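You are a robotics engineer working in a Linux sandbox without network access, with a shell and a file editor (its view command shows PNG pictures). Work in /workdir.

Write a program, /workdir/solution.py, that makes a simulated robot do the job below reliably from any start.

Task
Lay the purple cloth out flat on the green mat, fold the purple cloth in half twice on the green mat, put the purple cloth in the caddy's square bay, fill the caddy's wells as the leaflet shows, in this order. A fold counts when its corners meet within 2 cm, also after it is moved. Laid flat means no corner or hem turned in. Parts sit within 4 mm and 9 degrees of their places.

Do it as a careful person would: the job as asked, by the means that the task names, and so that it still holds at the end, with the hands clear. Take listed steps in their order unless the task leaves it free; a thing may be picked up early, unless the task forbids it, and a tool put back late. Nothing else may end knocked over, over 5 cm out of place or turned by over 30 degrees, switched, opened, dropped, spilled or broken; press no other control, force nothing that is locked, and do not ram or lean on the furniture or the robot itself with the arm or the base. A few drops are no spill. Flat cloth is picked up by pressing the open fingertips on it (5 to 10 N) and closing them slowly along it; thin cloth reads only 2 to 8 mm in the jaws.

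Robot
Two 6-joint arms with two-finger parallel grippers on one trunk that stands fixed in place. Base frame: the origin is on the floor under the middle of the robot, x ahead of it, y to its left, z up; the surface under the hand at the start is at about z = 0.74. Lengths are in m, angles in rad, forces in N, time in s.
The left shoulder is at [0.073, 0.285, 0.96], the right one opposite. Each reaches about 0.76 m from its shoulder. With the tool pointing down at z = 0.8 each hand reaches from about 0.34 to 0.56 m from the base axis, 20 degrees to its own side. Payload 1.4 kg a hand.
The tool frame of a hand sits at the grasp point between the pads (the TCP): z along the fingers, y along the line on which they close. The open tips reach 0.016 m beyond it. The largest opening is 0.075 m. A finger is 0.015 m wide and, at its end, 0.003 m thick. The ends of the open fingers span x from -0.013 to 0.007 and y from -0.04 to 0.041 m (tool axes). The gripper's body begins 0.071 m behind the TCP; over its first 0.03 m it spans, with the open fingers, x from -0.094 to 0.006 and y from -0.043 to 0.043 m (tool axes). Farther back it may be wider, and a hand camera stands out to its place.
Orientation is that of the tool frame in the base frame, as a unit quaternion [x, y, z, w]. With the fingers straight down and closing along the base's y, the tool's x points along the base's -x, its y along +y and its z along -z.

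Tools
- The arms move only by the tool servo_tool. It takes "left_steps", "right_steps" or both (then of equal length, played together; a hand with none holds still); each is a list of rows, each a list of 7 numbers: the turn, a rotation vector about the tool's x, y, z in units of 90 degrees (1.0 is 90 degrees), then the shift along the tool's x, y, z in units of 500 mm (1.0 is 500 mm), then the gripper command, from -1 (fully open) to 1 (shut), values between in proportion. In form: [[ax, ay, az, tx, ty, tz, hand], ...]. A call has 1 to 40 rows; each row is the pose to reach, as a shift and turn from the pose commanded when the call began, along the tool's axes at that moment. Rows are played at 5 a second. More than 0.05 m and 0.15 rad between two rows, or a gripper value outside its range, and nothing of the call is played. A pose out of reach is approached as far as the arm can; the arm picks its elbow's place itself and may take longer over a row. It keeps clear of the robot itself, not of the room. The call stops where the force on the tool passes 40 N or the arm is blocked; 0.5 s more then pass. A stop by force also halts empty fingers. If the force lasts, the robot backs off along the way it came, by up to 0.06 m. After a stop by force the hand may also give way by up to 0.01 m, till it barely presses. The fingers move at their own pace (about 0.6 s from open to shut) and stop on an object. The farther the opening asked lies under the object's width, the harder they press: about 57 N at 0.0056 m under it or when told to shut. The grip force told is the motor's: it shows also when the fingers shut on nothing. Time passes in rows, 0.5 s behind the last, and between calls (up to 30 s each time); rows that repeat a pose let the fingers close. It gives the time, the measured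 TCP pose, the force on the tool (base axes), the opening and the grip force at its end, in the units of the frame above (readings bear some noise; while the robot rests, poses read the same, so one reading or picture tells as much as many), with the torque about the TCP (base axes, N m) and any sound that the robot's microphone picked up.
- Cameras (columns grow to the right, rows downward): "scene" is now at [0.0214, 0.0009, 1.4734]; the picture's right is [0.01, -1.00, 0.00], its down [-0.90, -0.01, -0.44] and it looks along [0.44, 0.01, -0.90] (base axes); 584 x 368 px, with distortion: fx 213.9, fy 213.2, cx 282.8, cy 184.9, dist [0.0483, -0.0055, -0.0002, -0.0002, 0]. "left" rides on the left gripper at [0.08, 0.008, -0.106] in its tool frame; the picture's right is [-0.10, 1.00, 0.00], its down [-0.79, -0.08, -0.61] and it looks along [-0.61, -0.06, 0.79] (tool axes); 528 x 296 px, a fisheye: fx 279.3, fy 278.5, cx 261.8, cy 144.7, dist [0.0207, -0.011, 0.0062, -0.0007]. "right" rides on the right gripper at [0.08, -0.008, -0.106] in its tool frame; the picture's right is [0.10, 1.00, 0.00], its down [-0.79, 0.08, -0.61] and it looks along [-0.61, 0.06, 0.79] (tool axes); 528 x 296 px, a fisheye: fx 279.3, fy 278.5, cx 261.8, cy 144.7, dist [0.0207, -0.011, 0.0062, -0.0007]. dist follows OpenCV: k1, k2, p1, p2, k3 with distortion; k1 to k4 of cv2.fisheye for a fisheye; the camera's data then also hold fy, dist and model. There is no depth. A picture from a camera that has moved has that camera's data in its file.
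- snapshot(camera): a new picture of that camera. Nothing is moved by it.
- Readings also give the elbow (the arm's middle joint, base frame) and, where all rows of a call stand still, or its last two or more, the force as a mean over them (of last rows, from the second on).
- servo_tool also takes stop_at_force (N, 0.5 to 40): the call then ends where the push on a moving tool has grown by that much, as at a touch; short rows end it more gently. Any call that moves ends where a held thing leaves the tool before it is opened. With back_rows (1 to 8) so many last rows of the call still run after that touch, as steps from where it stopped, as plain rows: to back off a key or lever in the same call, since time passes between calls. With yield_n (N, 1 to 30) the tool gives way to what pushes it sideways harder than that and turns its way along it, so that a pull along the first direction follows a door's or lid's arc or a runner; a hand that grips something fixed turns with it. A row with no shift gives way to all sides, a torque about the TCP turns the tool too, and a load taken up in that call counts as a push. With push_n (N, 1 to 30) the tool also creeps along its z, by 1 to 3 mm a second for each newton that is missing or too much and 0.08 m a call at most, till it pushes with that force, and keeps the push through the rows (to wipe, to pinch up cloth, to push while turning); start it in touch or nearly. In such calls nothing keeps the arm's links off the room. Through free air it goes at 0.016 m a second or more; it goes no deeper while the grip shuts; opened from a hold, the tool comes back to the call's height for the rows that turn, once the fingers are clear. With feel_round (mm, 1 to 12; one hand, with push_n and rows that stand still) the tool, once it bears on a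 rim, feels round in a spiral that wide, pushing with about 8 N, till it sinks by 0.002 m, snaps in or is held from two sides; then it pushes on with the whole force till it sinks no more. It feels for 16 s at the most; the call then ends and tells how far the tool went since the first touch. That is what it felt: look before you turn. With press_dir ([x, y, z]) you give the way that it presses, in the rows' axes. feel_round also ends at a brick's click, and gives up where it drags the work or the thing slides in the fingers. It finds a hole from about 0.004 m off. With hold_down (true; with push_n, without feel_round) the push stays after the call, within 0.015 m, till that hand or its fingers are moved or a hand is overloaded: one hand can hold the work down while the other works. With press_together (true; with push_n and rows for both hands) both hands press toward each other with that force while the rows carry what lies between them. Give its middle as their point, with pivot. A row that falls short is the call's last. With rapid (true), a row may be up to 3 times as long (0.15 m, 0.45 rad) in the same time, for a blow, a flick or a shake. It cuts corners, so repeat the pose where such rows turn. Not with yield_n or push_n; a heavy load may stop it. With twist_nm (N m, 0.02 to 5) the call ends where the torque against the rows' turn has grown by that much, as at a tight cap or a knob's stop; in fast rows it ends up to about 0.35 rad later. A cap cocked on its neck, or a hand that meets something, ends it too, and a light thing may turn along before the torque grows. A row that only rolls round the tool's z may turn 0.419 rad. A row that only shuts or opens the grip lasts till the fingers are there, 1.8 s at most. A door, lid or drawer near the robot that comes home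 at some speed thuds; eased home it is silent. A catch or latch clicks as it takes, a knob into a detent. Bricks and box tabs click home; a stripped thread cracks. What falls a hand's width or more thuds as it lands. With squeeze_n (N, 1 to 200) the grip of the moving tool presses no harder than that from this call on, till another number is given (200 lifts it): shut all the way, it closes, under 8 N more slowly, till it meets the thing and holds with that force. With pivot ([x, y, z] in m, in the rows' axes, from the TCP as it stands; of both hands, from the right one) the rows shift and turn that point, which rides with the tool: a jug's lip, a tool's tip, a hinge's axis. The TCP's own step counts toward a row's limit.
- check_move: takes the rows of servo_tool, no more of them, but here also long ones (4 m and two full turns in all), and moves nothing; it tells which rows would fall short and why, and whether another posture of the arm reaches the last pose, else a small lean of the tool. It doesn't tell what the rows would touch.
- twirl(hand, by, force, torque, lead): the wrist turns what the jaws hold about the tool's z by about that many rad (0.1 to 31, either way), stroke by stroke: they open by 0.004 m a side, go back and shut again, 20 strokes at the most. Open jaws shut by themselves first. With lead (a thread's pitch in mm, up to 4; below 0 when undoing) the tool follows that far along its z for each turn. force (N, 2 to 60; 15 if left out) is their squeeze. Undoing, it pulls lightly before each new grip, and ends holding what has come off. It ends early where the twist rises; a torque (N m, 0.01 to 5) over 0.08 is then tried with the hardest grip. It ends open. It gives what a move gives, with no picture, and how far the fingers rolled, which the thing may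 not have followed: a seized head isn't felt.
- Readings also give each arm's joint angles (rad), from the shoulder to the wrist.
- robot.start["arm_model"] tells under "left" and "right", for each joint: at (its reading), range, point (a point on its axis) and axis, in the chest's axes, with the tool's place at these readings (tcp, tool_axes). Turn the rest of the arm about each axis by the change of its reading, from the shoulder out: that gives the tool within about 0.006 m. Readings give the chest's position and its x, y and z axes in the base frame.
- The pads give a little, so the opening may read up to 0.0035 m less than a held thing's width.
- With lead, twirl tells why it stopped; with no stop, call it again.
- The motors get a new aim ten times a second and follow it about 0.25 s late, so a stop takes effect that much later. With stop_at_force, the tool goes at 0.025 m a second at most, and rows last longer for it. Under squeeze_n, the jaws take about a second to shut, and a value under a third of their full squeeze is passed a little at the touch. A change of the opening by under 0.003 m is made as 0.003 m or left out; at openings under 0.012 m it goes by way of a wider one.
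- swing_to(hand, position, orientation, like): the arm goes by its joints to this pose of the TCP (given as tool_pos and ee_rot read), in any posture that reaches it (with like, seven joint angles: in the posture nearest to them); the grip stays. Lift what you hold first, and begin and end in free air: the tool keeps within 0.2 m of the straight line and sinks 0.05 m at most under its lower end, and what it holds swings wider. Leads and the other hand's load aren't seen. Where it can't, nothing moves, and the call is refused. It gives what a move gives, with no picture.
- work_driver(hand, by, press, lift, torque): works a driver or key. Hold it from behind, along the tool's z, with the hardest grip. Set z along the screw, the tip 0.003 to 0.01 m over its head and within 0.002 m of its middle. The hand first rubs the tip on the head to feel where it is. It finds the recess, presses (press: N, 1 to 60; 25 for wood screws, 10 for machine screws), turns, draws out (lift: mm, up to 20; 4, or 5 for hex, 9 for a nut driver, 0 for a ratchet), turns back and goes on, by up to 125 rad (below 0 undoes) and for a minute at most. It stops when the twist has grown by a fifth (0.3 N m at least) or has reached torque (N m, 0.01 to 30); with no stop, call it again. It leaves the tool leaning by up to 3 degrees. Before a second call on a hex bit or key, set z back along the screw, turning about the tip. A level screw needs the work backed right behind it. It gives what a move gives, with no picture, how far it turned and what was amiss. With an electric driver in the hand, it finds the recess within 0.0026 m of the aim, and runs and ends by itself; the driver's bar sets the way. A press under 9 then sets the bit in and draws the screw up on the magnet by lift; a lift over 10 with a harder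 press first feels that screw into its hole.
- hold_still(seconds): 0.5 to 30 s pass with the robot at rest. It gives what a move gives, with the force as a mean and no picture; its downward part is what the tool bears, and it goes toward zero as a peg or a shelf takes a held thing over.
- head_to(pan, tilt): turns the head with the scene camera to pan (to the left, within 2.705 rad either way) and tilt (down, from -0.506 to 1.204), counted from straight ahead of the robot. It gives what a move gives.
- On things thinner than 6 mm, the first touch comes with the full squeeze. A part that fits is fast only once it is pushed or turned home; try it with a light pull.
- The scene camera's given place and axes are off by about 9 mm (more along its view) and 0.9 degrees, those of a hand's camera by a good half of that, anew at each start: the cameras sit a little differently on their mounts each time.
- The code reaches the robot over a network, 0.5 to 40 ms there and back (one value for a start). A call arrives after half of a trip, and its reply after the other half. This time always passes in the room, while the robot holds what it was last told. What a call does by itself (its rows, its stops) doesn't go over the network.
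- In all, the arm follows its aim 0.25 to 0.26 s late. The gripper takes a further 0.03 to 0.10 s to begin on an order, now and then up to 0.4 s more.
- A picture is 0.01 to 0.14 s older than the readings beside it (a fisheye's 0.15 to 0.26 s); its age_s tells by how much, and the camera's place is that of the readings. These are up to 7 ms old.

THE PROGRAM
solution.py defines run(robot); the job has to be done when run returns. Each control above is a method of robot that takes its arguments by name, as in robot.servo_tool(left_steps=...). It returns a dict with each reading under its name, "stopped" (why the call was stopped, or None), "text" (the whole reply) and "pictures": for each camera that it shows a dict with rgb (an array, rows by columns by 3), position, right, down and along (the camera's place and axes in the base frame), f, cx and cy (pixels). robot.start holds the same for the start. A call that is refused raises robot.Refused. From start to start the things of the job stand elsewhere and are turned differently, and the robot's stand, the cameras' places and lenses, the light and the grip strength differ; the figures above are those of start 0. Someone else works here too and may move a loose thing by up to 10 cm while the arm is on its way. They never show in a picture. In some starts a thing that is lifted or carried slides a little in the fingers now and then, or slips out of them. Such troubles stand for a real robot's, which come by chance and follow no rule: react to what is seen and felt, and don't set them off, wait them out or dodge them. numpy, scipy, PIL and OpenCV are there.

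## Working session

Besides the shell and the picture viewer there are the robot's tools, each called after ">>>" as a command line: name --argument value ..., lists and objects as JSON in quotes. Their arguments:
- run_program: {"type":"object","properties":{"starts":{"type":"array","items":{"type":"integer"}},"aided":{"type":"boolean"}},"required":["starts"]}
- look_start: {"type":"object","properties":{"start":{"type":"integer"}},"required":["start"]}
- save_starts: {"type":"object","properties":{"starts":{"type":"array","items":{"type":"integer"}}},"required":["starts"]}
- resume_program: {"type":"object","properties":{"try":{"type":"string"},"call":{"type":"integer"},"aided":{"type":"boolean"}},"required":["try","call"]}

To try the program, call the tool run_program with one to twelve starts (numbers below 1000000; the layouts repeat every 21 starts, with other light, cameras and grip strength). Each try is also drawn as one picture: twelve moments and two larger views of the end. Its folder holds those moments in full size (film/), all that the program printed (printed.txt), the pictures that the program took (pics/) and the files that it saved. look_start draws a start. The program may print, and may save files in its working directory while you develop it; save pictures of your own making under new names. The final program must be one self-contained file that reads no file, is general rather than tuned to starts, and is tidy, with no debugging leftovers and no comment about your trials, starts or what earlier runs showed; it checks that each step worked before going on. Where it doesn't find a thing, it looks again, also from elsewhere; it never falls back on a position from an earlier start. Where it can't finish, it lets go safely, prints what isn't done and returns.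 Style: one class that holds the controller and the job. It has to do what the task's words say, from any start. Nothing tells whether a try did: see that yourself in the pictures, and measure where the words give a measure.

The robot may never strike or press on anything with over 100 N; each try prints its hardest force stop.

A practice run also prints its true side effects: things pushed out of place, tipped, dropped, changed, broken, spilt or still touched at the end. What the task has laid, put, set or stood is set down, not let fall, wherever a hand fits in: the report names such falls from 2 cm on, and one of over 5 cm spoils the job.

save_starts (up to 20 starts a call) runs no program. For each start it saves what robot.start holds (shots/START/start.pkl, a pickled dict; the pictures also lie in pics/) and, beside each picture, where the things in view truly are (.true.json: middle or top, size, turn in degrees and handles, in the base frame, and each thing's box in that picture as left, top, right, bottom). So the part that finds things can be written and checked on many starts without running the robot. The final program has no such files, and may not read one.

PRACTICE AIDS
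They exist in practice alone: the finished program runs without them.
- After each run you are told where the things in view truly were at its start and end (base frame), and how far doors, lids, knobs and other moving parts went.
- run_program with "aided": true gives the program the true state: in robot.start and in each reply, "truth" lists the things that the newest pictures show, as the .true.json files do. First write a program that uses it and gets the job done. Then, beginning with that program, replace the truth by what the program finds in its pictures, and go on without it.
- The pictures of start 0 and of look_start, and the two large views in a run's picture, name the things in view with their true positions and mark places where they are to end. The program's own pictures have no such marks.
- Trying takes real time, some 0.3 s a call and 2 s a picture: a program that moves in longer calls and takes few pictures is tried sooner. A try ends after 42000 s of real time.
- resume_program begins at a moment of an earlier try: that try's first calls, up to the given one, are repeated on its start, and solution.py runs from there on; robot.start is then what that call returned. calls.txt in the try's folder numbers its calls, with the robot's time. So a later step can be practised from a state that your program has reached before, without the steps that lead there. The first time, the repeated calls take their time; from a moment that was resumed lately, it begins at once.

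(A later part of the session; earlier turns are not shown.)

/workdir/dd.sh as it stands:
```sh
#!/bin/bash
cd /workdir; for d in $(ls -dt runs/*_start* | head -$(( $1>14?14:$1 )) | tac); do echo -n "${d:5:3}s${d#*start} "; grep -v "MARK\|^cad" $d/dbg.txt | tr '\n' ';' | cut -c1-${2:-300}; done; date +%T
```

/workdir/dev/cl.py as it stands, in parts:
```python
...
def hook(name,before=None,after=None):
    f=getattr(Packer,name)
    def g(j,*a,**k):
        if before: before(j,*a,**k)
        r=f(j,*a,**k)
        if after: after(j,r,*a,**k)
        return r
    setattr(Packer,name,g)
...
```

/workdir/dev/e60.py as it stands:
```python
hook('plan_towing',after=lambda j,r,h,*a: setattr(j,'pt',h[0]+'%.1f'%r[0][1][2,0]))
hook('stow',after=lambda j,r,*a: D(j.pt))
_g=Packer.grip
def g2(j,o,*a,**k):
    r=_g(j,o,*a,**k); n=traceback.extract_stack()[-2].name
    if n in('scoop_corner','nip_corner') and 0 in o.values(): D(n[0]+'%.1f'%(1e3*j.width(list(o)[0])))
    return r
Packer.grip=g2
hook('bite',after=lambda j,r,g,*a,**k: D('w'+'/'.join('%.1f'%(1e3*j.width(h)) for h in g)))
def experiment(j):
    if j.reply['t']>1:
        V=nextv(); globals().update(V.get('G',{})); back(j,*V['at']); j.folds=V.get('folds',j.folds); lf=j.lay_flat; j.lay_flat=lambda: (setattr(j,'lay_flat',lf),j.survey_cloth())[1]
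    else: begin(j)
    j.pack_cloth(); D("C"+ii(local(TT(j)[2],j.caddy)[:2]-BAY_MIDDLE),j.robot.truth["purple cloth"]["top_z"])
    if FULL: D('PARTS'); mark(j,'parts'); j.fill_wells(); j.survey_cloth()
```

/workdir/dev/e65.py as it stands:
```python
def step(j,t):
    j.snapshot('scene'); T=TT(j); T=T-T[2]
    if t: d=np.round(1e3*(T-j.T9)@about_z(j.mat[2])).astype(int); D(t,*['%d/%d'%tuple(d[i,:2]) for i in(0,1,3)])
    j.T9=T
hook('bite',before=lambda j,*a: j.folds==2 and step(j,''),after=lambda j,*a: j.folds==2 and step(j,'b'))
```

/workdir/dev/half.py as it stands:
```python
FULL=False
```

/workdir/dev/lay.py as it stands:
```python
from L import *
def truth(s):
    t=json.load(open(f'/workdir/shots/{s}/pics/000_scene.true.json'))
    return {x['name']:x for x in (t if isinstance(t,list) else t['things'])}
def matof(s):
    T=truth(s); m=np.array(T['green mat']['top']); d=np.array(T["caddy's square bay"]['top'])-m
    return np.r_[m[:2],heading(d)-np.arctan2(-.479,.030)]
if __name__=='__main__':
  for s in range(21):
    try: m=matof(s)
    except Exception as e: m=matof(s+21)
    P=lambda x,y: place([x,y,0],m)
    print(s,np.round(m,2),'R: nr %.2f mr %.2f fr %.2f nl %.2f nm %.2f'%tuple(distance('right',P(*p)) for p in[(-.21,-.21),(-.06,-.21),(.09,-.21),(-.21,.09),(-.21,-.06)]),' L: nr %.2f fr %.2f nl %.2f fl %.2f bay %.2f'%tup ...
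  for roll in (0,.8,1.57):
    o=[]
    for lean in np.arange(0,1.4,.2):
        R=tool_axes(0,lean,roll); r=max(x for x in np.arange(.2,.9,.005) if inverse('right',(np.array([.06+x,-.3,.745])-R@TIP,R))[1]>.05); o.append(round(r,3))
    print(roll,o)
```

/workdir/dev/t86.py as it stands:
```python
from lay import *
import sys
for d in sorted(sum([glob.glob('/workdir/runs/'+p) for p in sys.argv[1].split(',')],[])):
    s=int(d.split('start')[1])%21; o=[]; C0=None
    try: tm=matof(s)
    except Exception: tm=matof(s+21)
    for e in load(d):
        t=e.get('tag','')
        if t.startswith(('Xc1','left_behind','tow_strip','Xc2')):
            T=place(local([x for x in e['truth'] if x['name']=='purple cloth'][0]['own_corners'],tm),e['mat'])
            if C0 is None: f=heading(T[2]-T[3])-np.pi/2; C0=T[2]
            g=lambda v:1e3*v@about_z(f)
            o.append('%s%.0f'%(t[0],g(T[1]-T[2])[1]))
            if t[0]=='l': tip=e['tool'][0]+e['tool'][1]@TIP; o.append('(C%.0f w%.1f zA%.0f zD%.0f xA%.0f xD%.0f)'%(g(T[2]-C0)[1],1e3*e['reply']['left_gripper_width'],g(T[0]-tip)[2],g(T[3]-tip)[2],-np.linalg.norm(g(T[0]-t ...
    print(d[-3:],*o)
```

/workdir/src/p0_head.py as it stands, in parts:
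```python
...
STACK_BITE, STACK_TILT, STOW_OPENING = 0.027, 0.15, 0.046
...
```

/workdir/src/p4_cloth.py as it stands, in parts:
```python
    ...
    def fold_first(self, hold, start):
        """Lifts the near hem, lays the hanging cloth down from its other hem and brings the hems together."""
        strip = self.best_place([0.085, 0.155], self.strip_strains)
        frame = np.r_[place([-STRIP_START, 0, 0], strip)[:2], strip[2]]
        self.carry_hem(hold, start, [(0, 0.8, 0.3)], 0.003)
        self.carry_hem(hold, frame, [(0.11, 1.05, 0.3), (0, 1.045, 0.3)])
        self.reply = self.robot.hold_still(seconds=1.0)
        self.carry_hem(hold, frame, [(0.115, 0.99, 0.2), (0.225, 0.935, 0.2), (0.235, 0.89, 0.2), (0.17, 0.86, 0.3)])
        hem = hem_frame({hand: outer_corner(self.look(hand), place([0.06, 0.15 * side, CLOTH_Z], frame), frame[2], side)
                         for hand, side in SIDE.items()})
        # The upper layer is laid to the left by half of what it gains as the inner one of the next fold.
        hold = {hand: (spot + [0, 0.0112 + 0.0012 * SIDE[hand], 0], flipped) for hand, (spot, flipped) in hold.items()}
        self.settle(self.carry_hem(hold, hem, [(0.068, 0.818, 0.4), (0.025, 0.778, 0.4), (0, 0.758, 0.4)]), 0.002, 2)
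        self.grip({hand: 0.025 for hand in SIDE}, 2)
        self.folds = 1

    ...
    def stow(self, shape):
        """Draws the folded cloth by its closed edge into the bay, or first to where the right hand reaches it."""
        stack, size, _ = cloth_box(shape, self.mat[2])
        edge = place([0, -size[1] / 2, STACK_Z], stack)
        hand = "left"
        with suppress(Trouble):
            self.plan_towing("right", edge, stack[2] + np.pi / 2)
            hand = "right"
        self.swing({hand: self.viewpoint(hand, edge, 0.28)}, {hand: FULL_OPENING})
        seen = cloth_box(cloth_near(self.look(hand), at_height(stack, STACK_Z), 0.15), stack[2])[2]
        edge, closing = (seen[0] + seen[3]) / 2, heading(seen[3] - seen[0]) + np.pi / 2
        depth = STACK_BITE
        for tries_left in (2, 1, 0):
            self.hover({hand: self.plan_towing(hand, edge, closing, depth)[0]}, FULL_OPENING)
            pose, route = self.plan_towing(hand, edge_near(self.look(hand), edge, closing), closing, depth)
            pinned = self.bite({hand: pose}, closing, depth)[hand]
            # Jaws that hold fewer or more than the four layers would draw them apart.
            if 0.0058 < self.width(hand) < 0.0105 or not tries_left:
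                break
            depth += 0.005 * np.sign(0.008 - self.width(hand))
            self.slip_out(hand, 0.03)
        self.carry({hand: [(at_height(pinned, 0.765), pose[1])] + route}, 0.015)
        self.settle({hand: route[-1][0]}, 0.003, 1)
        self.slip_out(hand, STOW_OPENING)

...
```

View /workdir/view/a.png

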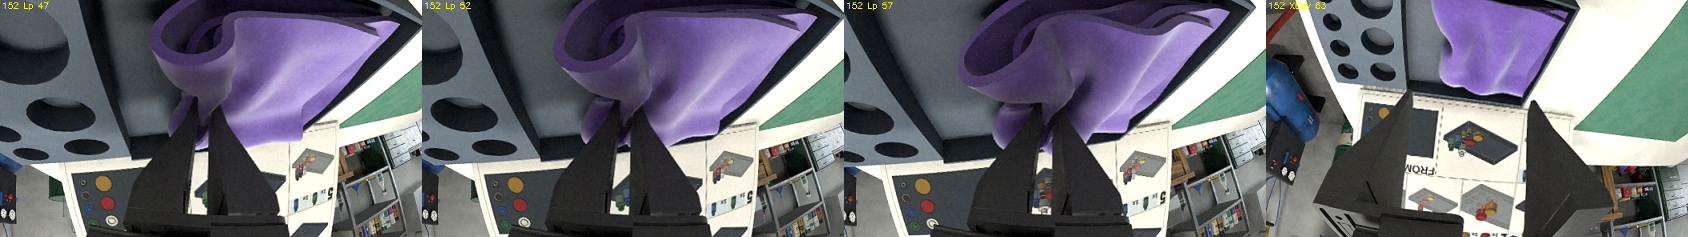

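```bash
cd /workdir && sed -i 's/0.0112 + 0.0012 \* SIDE/0.013 + 0.0015 * SIDE/; s/pinned = self.bite({hand: pose}, closing, depth)\[hand\]/pinned = self.bite({hand: pose}, closing, depth, 0.018)[hand]/' src/*.py && cat >> dev/e65.py <<'E'
hook('slip_out',before=lambda j,h,o: o==STOW_OPENING and step(j,'t'))
E
./mk.sh dev/cl.py dev/pa.py dev/ca.py dev/half.py dev/e60.py dev/e65.py
```

```text
NO ATTR pt 2181
```

>>> run_program --starts '[162,163,166,169,170,171,172,173,174,175,176,180]' --aided true

```text
start 162: the program ran to its end; ended at 296 s after 182 calls; force stops 0; side effects: none; picture: runs/181_start162/film.png
truly, at the start (base frame, m): purple cloth middle [0.52, 0.054, 0.749], its own corners [[0.604, -0.013, 0.762], [0.348, 0.118, 0.766], [0.402, 0.103, 0.748], [0.69, 0.069, 0.743]], 43% lying open; green mat top [0.606, 0.336, 0.741], turned -97.0 degrees; caddy's square bay top [0.577, -0.143, 0.745], turned -97.0 degrees; wax tin middle [0.334, -0.17, 0.76], turned -175.0 degrees; chrome paste tin middle [0.393, -0.343, 0.76], turned -31.0 degrees; alloy polish bottle middle [0.401, -0.262, 0.782], turned 119.0 degrees; touch-up paint bottle middle [0.326, -0.303, 0.77], turned -99.0 degrees; visor spray bottle middle [0.313, -0.243, 0.785], turned 140.0 degrees; saddle soap bottle middle [0.358, -0.074, 0.78], turned 42.0 degrees; spoke brush middle [0.417, -0.145, 0.777], turned -44.0 degrees; caddy middle [0.57, -0.203, 0.755], turned -97.0 degrees
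truly, at the end (base frame, m):

start 163: the program ran to its end; ended at 286 s after 178 calls; force stops 0; side effects: none; picture: runs/181_start163/film.png
truly, at the start (base frame, m): purple cloth middle [0.491, -0.181, 0.749], its own corners [[0.589, -0.226, 0.762], [0.309, -0.16, 0.766], [0.366, -0.162, 0.748], [0.654, -0.126, 0.743]], 43% lying open; green mat top [0.507, 0.113, 0.741], turned -83.0 degrees; caddy's square bay top [0.595, -0.359, 0.745], turned -83.0 degrees; wax tin middle [0.443, -0.525, 0.76], turned 32.0 degrees; chrome paste tin middle [0.366, -0.461, 0.76], turned -83.0 degrees; alloy polish bottle middle [0.317, -0.226, 0.782], turned -176.0 degrees; touch-up paint bottle middle [0.447, -0.423, 0.77], turned -144.0 degrees; visor spray bottle middle [0.449, -0.604, 0.785], turned -143.0 degrees; saddle soap bottle middle [0.365, -0.397, 0.78], turned 143.0 degrees; spoke brush middle [0.441, -0.335, 0.777], turned 30.0 degrees
truly, at the end (base frame, m):

start 166: the program ran to its end; ended at 314 s after 194 calls; force stops 0; side effects: none; picture: runs/181_start166/film.png
truly, at the start (base frame, m): purple cloth middle [0.477, 0.059, 0.749], its own corners [[0.584, 0.065, 0.762], [0.306, -0.009, 0.766], [0.357, 0.016, 0.748], [0.594, 0.184, 0.743]], 43% lying open; green mat top [0.352, 0.326, 0.741], turned -55.0 degrees; caddy's square bay top [0.651, -0.049, 0.745], turned -55.0 degrees; wax tin middle [0.549, -0.165, 0.76], turned -64.0 degrees; chrome paste tin middle [0.569, -0.356, 0.76], turned 127.0 degrees; alloy polish bottle middle [0.506, -0.255, 0.782], turned -2.0 degrees; touch-up paint bottle middle [0.423, -0.13, 0.77], turned 67.0 degrees; visor spray bottle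 middle [0.578, -0.227, 0.785], turned 84.0 degrees; saddle soap bottle middle [0.474, -0.201, 0.78], turned 53.0 degrees; spoke brush middle [0.474, -0.079, 0.777], turned 132.0 degrees
truly, at the end (base frame, m):

start 169: the program ran to its end; ended at 275 s after 170 calls; force stops 0; side effects: none; picture: runs/181_start169/film.png
truly, at the start (base frame, m): purple cloth middle [0.424, -0.208, 0.749], its own corners [[0.522, -0.254, 0.762], [0.242, -0.185, 0.766], [0.299, -0.187, 0.748], [0.587, -0.154, 0.743]], 43% lying open; green mat top [0.443, 0.086, 0.741], turned -84.0 degrees; caddy's square bay top [0.526, -0.386, 0.745], turned -84.0 degrees; wax tin middle [0.265, -0.42, 0.76], turned 27.0 degrees; chrome paste tin middle [0.364, -0.424, 0.76], turned 151.0 degrees; alloy polish bottle middle [0.278, -0.541, 0.782], turned 158.0 degrees; touch-up paint bottle middle [0.348, -0.5, 0.77], turned -160.0 degrees; visor spray bottle middle [0.312, -0.651, 0.785], turned 32.0 degrees; saddle soap bottle middle [0.374, -0.335, 0.78], turned 28.0 degrees; spoke brush middle [0.405, -0.608, 0.777], turned 71.0 degrees; caddy middle [0.532, -0.446, 0.755], turned -84.0 degrees
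truly, at the end (base frame, m):

start 170: the program ran to its end; ended at 290 s after 183 calls; force stops 0; side effects: none; picture: runs/181_start170/film.png
truly, at the start (base frame, m): purple cloth middle [0.501, 0.01, 0.749], its own corners [[0.594, -0.045, 0.762], [0.322, 0.05, 0.766], [0.378, 0.042, 0.748], [0.668, 0.048, 0.743]], 43% lying open; green mat top [0.548, 0.301, 0.741], turned -89.0 degrees; caddy's square bay top [0.585, -0.177, 0.745], turned -89.0 degrees; wax tin middle [0.412, -0.128, 0.76], turned -57.0 degrees; chrome paste tin middle [0.372, -0.392, 0.76], turned -126.0 degrees; alloy polish bottle middle [0.427, -0.319, 0.782], turned -61.0 degrees; touch-up paint bottle middle [0.361, -0.295, 0.77], turned 110.0 degrees; visor spray bottle middle [0.364, -0.221, 0.785], turned -42.0 degrees; saddle soap bottle middle [0.31, -0.083, 0.78], turned 64.0 degrees; spoke brush middle [0.422, -0.212, 0.777], turned 42.0 degrees; caddy middle [0.586, -0.238, 0.755], turned -89.0 degrees
truly, at the end (base frame, m):

start 171: the program ran to its end; ended at 301 s after 188 calls; force stops 0; side effects: none; picture: runs/181_start171/film.png
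truly, at the start (base frame, m): purple cloth middle [0.547, 0.027, 0.749], its own corners [[0.631, -0.041, 0.762], [0.375, 0.091, 0.766], [0.43, 0.075, 0.748], [0.718, 0.041, 0.743]], 43% lying open; green mat top [0.633, 0.309, 0.741], turned -97.0 degrees; caddy's square bay top [0.605, -0.17, 0.745], turned -97.0 degrees; wax tin middle [0.457, -0.186, 0.76], turned -97.0 degrees; chrome paste tin middle [0.376, -0.358, 0.76], turned -109.0 degrees; alloy polish bottle middle [0.419, -0.284, 0.782], turned -168.0 degrees; touch-up paint bottle middle [0.451, -0.083, 0.77], turned -45.0 degrees; visor spray bottle middle [0.367, -0.117, 0.785], turned 2.0 degrees; saddle soap bottle middle [0.354, -0.186, 0.78], turned 33.0 degrees; spoke brush middle [0.329, -0.271, 0.777], turned 82.0 degrees
truly, at the end (base frame, m):

start 172: the program ran to its end; ended at 310 s after 186 calls; force stops 0; side effects: none; picture: runs/181_start172/film.png
truly, at the start (base frame, m): purple cloth middle [0.485, 0.067, 0.749], its own corners [[0.561, -0.01, 0.762], [0.322, 0.151, 0.766], [0.375, 0.129, 0.748], [0.656, 0.061, 0.743]], 43% lying open; green mat top [0.604, 0.336, 0.741], turned -104.0 degrees; caddy's square bay top [0.519, -0.136, 0.745], turned -104.0 degrees; wax tin middle [0.35, -0.135, 0.76], turned 37.0 degrees; chrome paste tin middle [0.296, -0.302, 0.76], turned -45.0 degrees; alloy polish bottle middle [0.336, -0.237, 0.782], turned -118.0 degrees; touch-up paint bottle middle [0.283, -0.121, 0.77], turned 80.0 degrees; visor spray bottle middle [0.225, -0.309, 0.785], turned 80.0 degrees; saddle soap bottle middle [0.289, -0.025, 0.78], turned -131.0 degrees; spoke brush middle [0.202, -0.25, 0.777], turned 137.0 degrees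; caddy middle [0.504, -0.195, 0.755], turned -104.0 degrees
truly, at the end (base frame, m):

start 173: the program ran to its end; ended at 293 s after 181 calls; force stops 0; side effects: none; picture: runs/181_start173/film.png
truly, at the start (base frame, m): purple cloth middle [0.496, 0.03, 0.749], its own corners [[0.598, -0.005, 0.762], [0.313, 0.033, 0.766], [0.369, 0.036, 0.748], [0.652, 0.101, 0.743]], 43% lying open; green mat top [0.483, 0.324, 0.741], turned -77.0 degrees; caddy's square bay top [0.616, -0.136, 0.745], turned -77.0 degrees; wax tin middle [0.434, -0.325, 0.76], turned 78.0 degrees; chrome paste tin middle [0.519, -0.397, 0.76], turned 119.0 degrees; alloy polish bottle middle [0.332, -0.085, 0.782], turned -128.0 degrees; touch-up paint bottle middle [0.457, -0.171, 0.77], turned 120.0 degrees; visor spray bottle middle [0.402, -0.161, 0.785], turned -155.0 degrees; saddle soap bottle middle [0.453, -0.089, 0.78], turned -150.0 degrees; spoke brush middle [0.43, -0.229, 0.777], turned -91.0 degrees
truly, at the end (base frame, m):

start 174: the program ran to its end; ended at 332 s after 210 calls; force stops 0; side effects: none; picture: runs/181_start174/film.png
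truly, at the start (base frame, m): purple cloth middle [0.402, -0.211, 0.749], its own corners [[0.491, -0.272, 0.762], [0.225, -0.161, 0.766], [0.281, -0.172, 0.748], [0.571, -0.183, 0.743]], 43% lying open; green mat top [0.465, 0.076, 0.741], turned -92.0 degrees; caddy's square bay top [0.475, -0.403, 0.745], turned -92.0 degrees; wax tin middle [0.285, -0.437, 0.76], turned 117.0 degrees; chrome paste tin middle [0.298, -0.593, 0.76], turned 167.0 degrees; alloy polish bottle middle [0.216, -0.639, 0.782], turned -40.0 degrees; touch-up paint bottle middle [0.237, -0.309, 0.77], turned 69.0 degrees; visor spray bottle middle [0.25, -0.529, 0.785], turned 114.0 degrees; saddle soap bottle middle [0.312, -0.524, 0.78], turned -96.0 degrees; spoke brush middle [0.217, -0.38, 0.777], turned -76.0 degrees; caddy middle [0.473, -0.464, 0.755], turned -92.0 degrees
truly, at the end (base frame, m):

start 175: the program ran to its end; ended at 307 s after 196 calls; force stops 0; side effects: none; picture: runs/181_start175/film.png
truly, at the start (base frame, m): purple cloth middle [0.459, 0.081, 0.749], its own corners [[0.562, 0.047, 0.762], [0.276, 0.082, 0.766], [0.332, 0.086, 0.748], [0.614, 0.154, 0.743]], 43% lying open; green mat top [0.442, 0.375, 0.741], turned -77.0 degrees; caddy's square bay top [0.582, -0.084, 0.745], turned -77.0 degrees; wax tin middle [0.43, -0.119, 0.76], turned -78.0 degrees; chrome paste tin middle [0.496, -0.331, 0.76], turned -81.0 degrees; alloy polish bottle middle [0.392, -0.057, 0.782], turned 8.0 degrees; touch-up paint bottle middle [0.318, -0.111, 0.77], turned 51.0 degrees; visor spray bottle middle [0.422, -0.281, 0.785], turned -30.0 degrees; saddle soap bottle middle [0.37, -0.153, 0.78], turned 107.0 degrees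; spoke brush middle [0.39, -0.361, 0.777], turned -106.0 degrees
truly, at the end (base frame, m):

start 176: the program ran to its end; ended at 317 s after 179 calls; force stops 0; side effects: none; picture: runs/181_start176/film.png
truly, at the start (base frame, m): purple cloth middle [0.429, 0.107, 0.749], its own corners [[0.517, 0.046, 0.762], [0.253, 0.159, 0.766], [0.308, 0.148, 0.748], [0.598, 0.133, 0.743]], 43% lying open; green mat top [0.495, 0.394, 0.741], turned -93.0 degrees; caddy's square bay top [0.5, -0.085, 0.745], turned -93.0 degrees; wax tin middle [0.306, -0.125, 0.76], turned 164.0 degrees; chrome paste tin middle [0.352, -0.001, 0.76], turned 111.0 degrees; alloy polish bottle middle [0.244, -0.031, 0.782], turned 36.0 degrees; touch-up paint bottle middle [0.243, -0.194, 0.77], turned -21.0 degrees; visor spray bottle middle [0.348, -0.193, 0.785], turned 21.0 degrees; saddle soap bottle middle [0.261, -0.256, 0.78], turned -136.0 degrees; spoke brush middle [0.338, -0.313, 0.777], turned -81.0 degrees; caddy middle [0.496, -0.146, 0.755], turned -93.0 degrees
truly, at the end (base frame, m):

start 180: the program ran to its end; ended at 287 s after 173 calls; force stops 0; side effects: none; picture: runs/181_start180/film.png
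truly, at the start (base frame, m): purple cloth middle [0.425, -0.22, 0.749], its own corners [[0.515, -0.279, 0.762], [0.247, -0.174, 0.766], [0.303, -0.184, 0.748], [0.593, -0.188, 0.743]], 43% lying open; green mat top [0.481, 0.069, 0.741], turned -91.0 degrees; caddy's square bay top [0.502, -0.41, 0.745], turned -91.0 degrees; wax tin middle [0.354, -0.432, 0.76], turned -89.0 degrees; chrome paste tin middle [0.328, -0.62, 0.76], turned 100.0 degrees; alloy polish bottle middle [0.352, -0.337, 0.782], turned -26.0 degrees; touch-up paint bottle middle [0.353, -0.501, 0.77], turned -58.0 degrees; visor spray bottle middle [0.258, -0.597, 0.785], turned 107.0 degrees; saddle soap bottle middle [0.259, -0.447, 0.78], turned 88.0 degrees; spoke brush middle [0.245, -0.385, 0.777], turned -16.0 degrees; caddy middle [0.501, -0.471, 0.755], turned -91.0 degrees
truly, at the end (base frame, m):
```

```bash
cd /workdir && ./dd.sh 12 420; cd dev; python3 t86.py '181_*'
```

```text
181s169 n7.5;s2.6;@80 open 1.0 s288;w6.0/2.3;@108 A-2/14 B4/11;w8.3;@138 A4/16 B9/5 D5/2 M16;w8.6;b -1/0 -1/0 -3/-3;t -4/-10 -4/-6 0/-10;r-0.2;@165 A-1/7 B4/0 D2/-9 M16;C(-88 67) 0.788;
181s170 n3.5;!57  r:meet the other ar;s2.7;@80 open 1.0 s292;w2.4/2.7;@112 A-7/17 B0/11;w7.3;tow138(-16 -132)-2deg;@152 A-8/13 B7/13 D0/18 M18;w8.6;b 0/0 0/-1 -3/-3;t -6/-1 -2/-3 -2/-5;r-0.5;@178 A-14/13 B5/9 D-6/11 M19;C(-71 64) 0.779;
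181s173 n3.3;!56  r:meet the other ar;s2.6;@78 open 1.0 s292;w2.6/3.0;@111 A2/19 B1/16;w6.7;tow148(-8 -126)-4deg;@149 A-14/-3 B7/14 D7/9 M27;w8.9;b -1/-1 -1/1 -4/-5;t -1/-3 -3/-4 -4/-6;r-0.4;@176 A-16/-7 B3/11 D-3/-2 M26;C(-72 74) 0.78;
181s175 n6.7;s3.0;@76 open 1.0 s293;w2.8;@96 open 0.99 s290;w7.1/2.5;@127 A5/21 B0/8;w6.4;tow163(-32 -155)1deg;@166 A5/20 B1/11 D7/18 M21;w8.0;b 0/0 1/1 1/-2;t -14/-8 -7/-3 -13/-5;r-0.3;@191 A-10/12 B-5/10 D-6/11 M16;C(-77 55) 0.779;
181s162 n6.2;s2.6;@77 open 1.0 s295;w4.8/2.6;@109 A10/14 B3/10;w4.8;tow143(-22 -133)1deg;@145 A-3/14 B4/14 D-3/16 M16;w8.2;b -1/3 1/1 -3/2;t -9/-1 -2/-4 -11/-3;r-0.6;@177 A-13/15 B3/12 D-17/15 M23;C(-66 61) 0.779;
181s171 n3.4;s2.9;@78 open 1.0 s292;w3.1/2.9;@110 A1/10 B-2/5;w4.6;tow150(-14 -143)4deg;@150 A5/9 B-1/5 D2/1 M10;w7.7;b -1/1 0/2 -2/0;t -11/-3 -5/-2 -10/-9;r-0.5;@183 A-6/6 B-6/5 D-10/-8 M15;C(-72 66) 0.782;
181s163 n7.0;s2.9;@78 open 1.0 s292;w2.6/3.1;@110 A-8/16 B2/12;w7.7;tow40(-1 -32)1deg;@147 A-16/1 B13/7 D8/2 M30;w8.8;b -1/0 0/0 -1/-3;t 3/5 -1/-7 0/-6;r-0.3;@173 A-14/6 B12/0 D7/-7 M27;C(-50 76) 0.793;
181s172 n7.2;s2.7;@77 open 1.0 s285;w2.4/3.0;@112 A-1/20 B3/18;w6.6;tow151(-11 -142)0deg;@151 A-3/10 B6/21 D6/23 M24;w8.4;b -1/0 0/0 -3/-2;t -3/5 -2/-5 -2/0;r-0.6;@181 A-7/15 B4/16 D2/22 M22;C(-64 65) 0.78;
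181s176 WRONG alloy (-25 3) U;n7.4;s2.6;@79 open 0.99 s292;w3.0/3.7;@112 A1/16 B2/11;w4.4;tow160(-22 -164)6deg;@149 A2/17 B0/13 D0/19 M19;w8.1;b 0/0 0/0 -2/0;t -6/-1 -1/-1 -3/-2;r-0.5;@174 A-5/15 B-1/13 D-5/17 M18;C(-64 65) 0.779;
181s166 n7.2;s2.4;@74 open 1.0 s297;w3.2;@89 open 0.9 s275 NOTFLAT;w2.8/4.0;@122 A5/16 B7/16;w4.4;tow168(-25 -151)0deg;@161 A-20/11 B12/20 D4/15 M33;w8.4;b 0/0 0/0 -6/-4;t -5/-2 0/-10 -1/-1;r-0.5;@189 A-24/9 B12/10 D-4/11 M36;C(-56 77) 0.78;
181s180 n3.4;s2.8;@77 open 1.0 s286;w2.8/2.6;@110 A1/13 B-1/7;w7.2;@142 A-3/8 B0/4 D-3/-3 M11;w8.6;b 0/0 0/0 -4/-4;t -3/-3 0/-2 -1/-2;r-0.2;@168 A-7/6 B0/2 D-8/-7 M13;C(-63 73) 0.78;
181s174 n7.7;s3.8;n2.4;n2.4;@115 open 1.0 s293;w2.4/2.4;@145 A4/13 B2/9;w7.0;@178 A5/16 B2/8 D1/17 M17;w8.0;b -1/0 0/0 -3/-3;t -5/0 -3/0 2/-1;r-0.2;@205 A-1/15 B-2/9 D0/14 M15;C(-87 52) 0.779;
03:00:18
162 X10 l10 (C0 w4.8 zA22 zD-3 xA-51 xD-45) t10 t10 X14 X11
163 X11 l9 (C0 w7.3 zA11 zD1 xA-74 xD-47) t9 t4 X6 X-1
166 X16 l17 (C-1 w4.0 zA9 zD24 xA-78 xD-44) t17 t15 X20 X11
169 X12 l4 (C0 w4.4 zA15 zD16 xA-60 xD-50) X5 X-1
170 X11 l9 (C0 w6.5 zA21 zD-7 xA-59 xD-44) t9 t9 X12 X8
171 X5 l4 (C0 w4.3 zA18 zD18 xA-52 xD-48) t4 t4 X5 X6
172 X18 l18 (C0 w4.2 zA4 zD16 xA-63 xD-48) t18 t18 X19 X15
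173 X16 l14 (C0 w4.8 zA-4 zD13 xA-82 xD-50) t14 t12 X13 X10
174 X9 l7 (C0 w6.6 zA23 zD-12 xA-53 xD-46) X8 X9
175 X8 l8 (C-2 w4.1 zA22 zD13 xA-52 xD-44) t8 t9 X11 X10
176 X11 l11 (C0 w4.4 zA25 zD-17 xA-51 xD-46) t11 t12 X13 X13
180 X8 l4 (C0 w6.0 zA19 zD16 xA-58 xD-52) X4 X2
```

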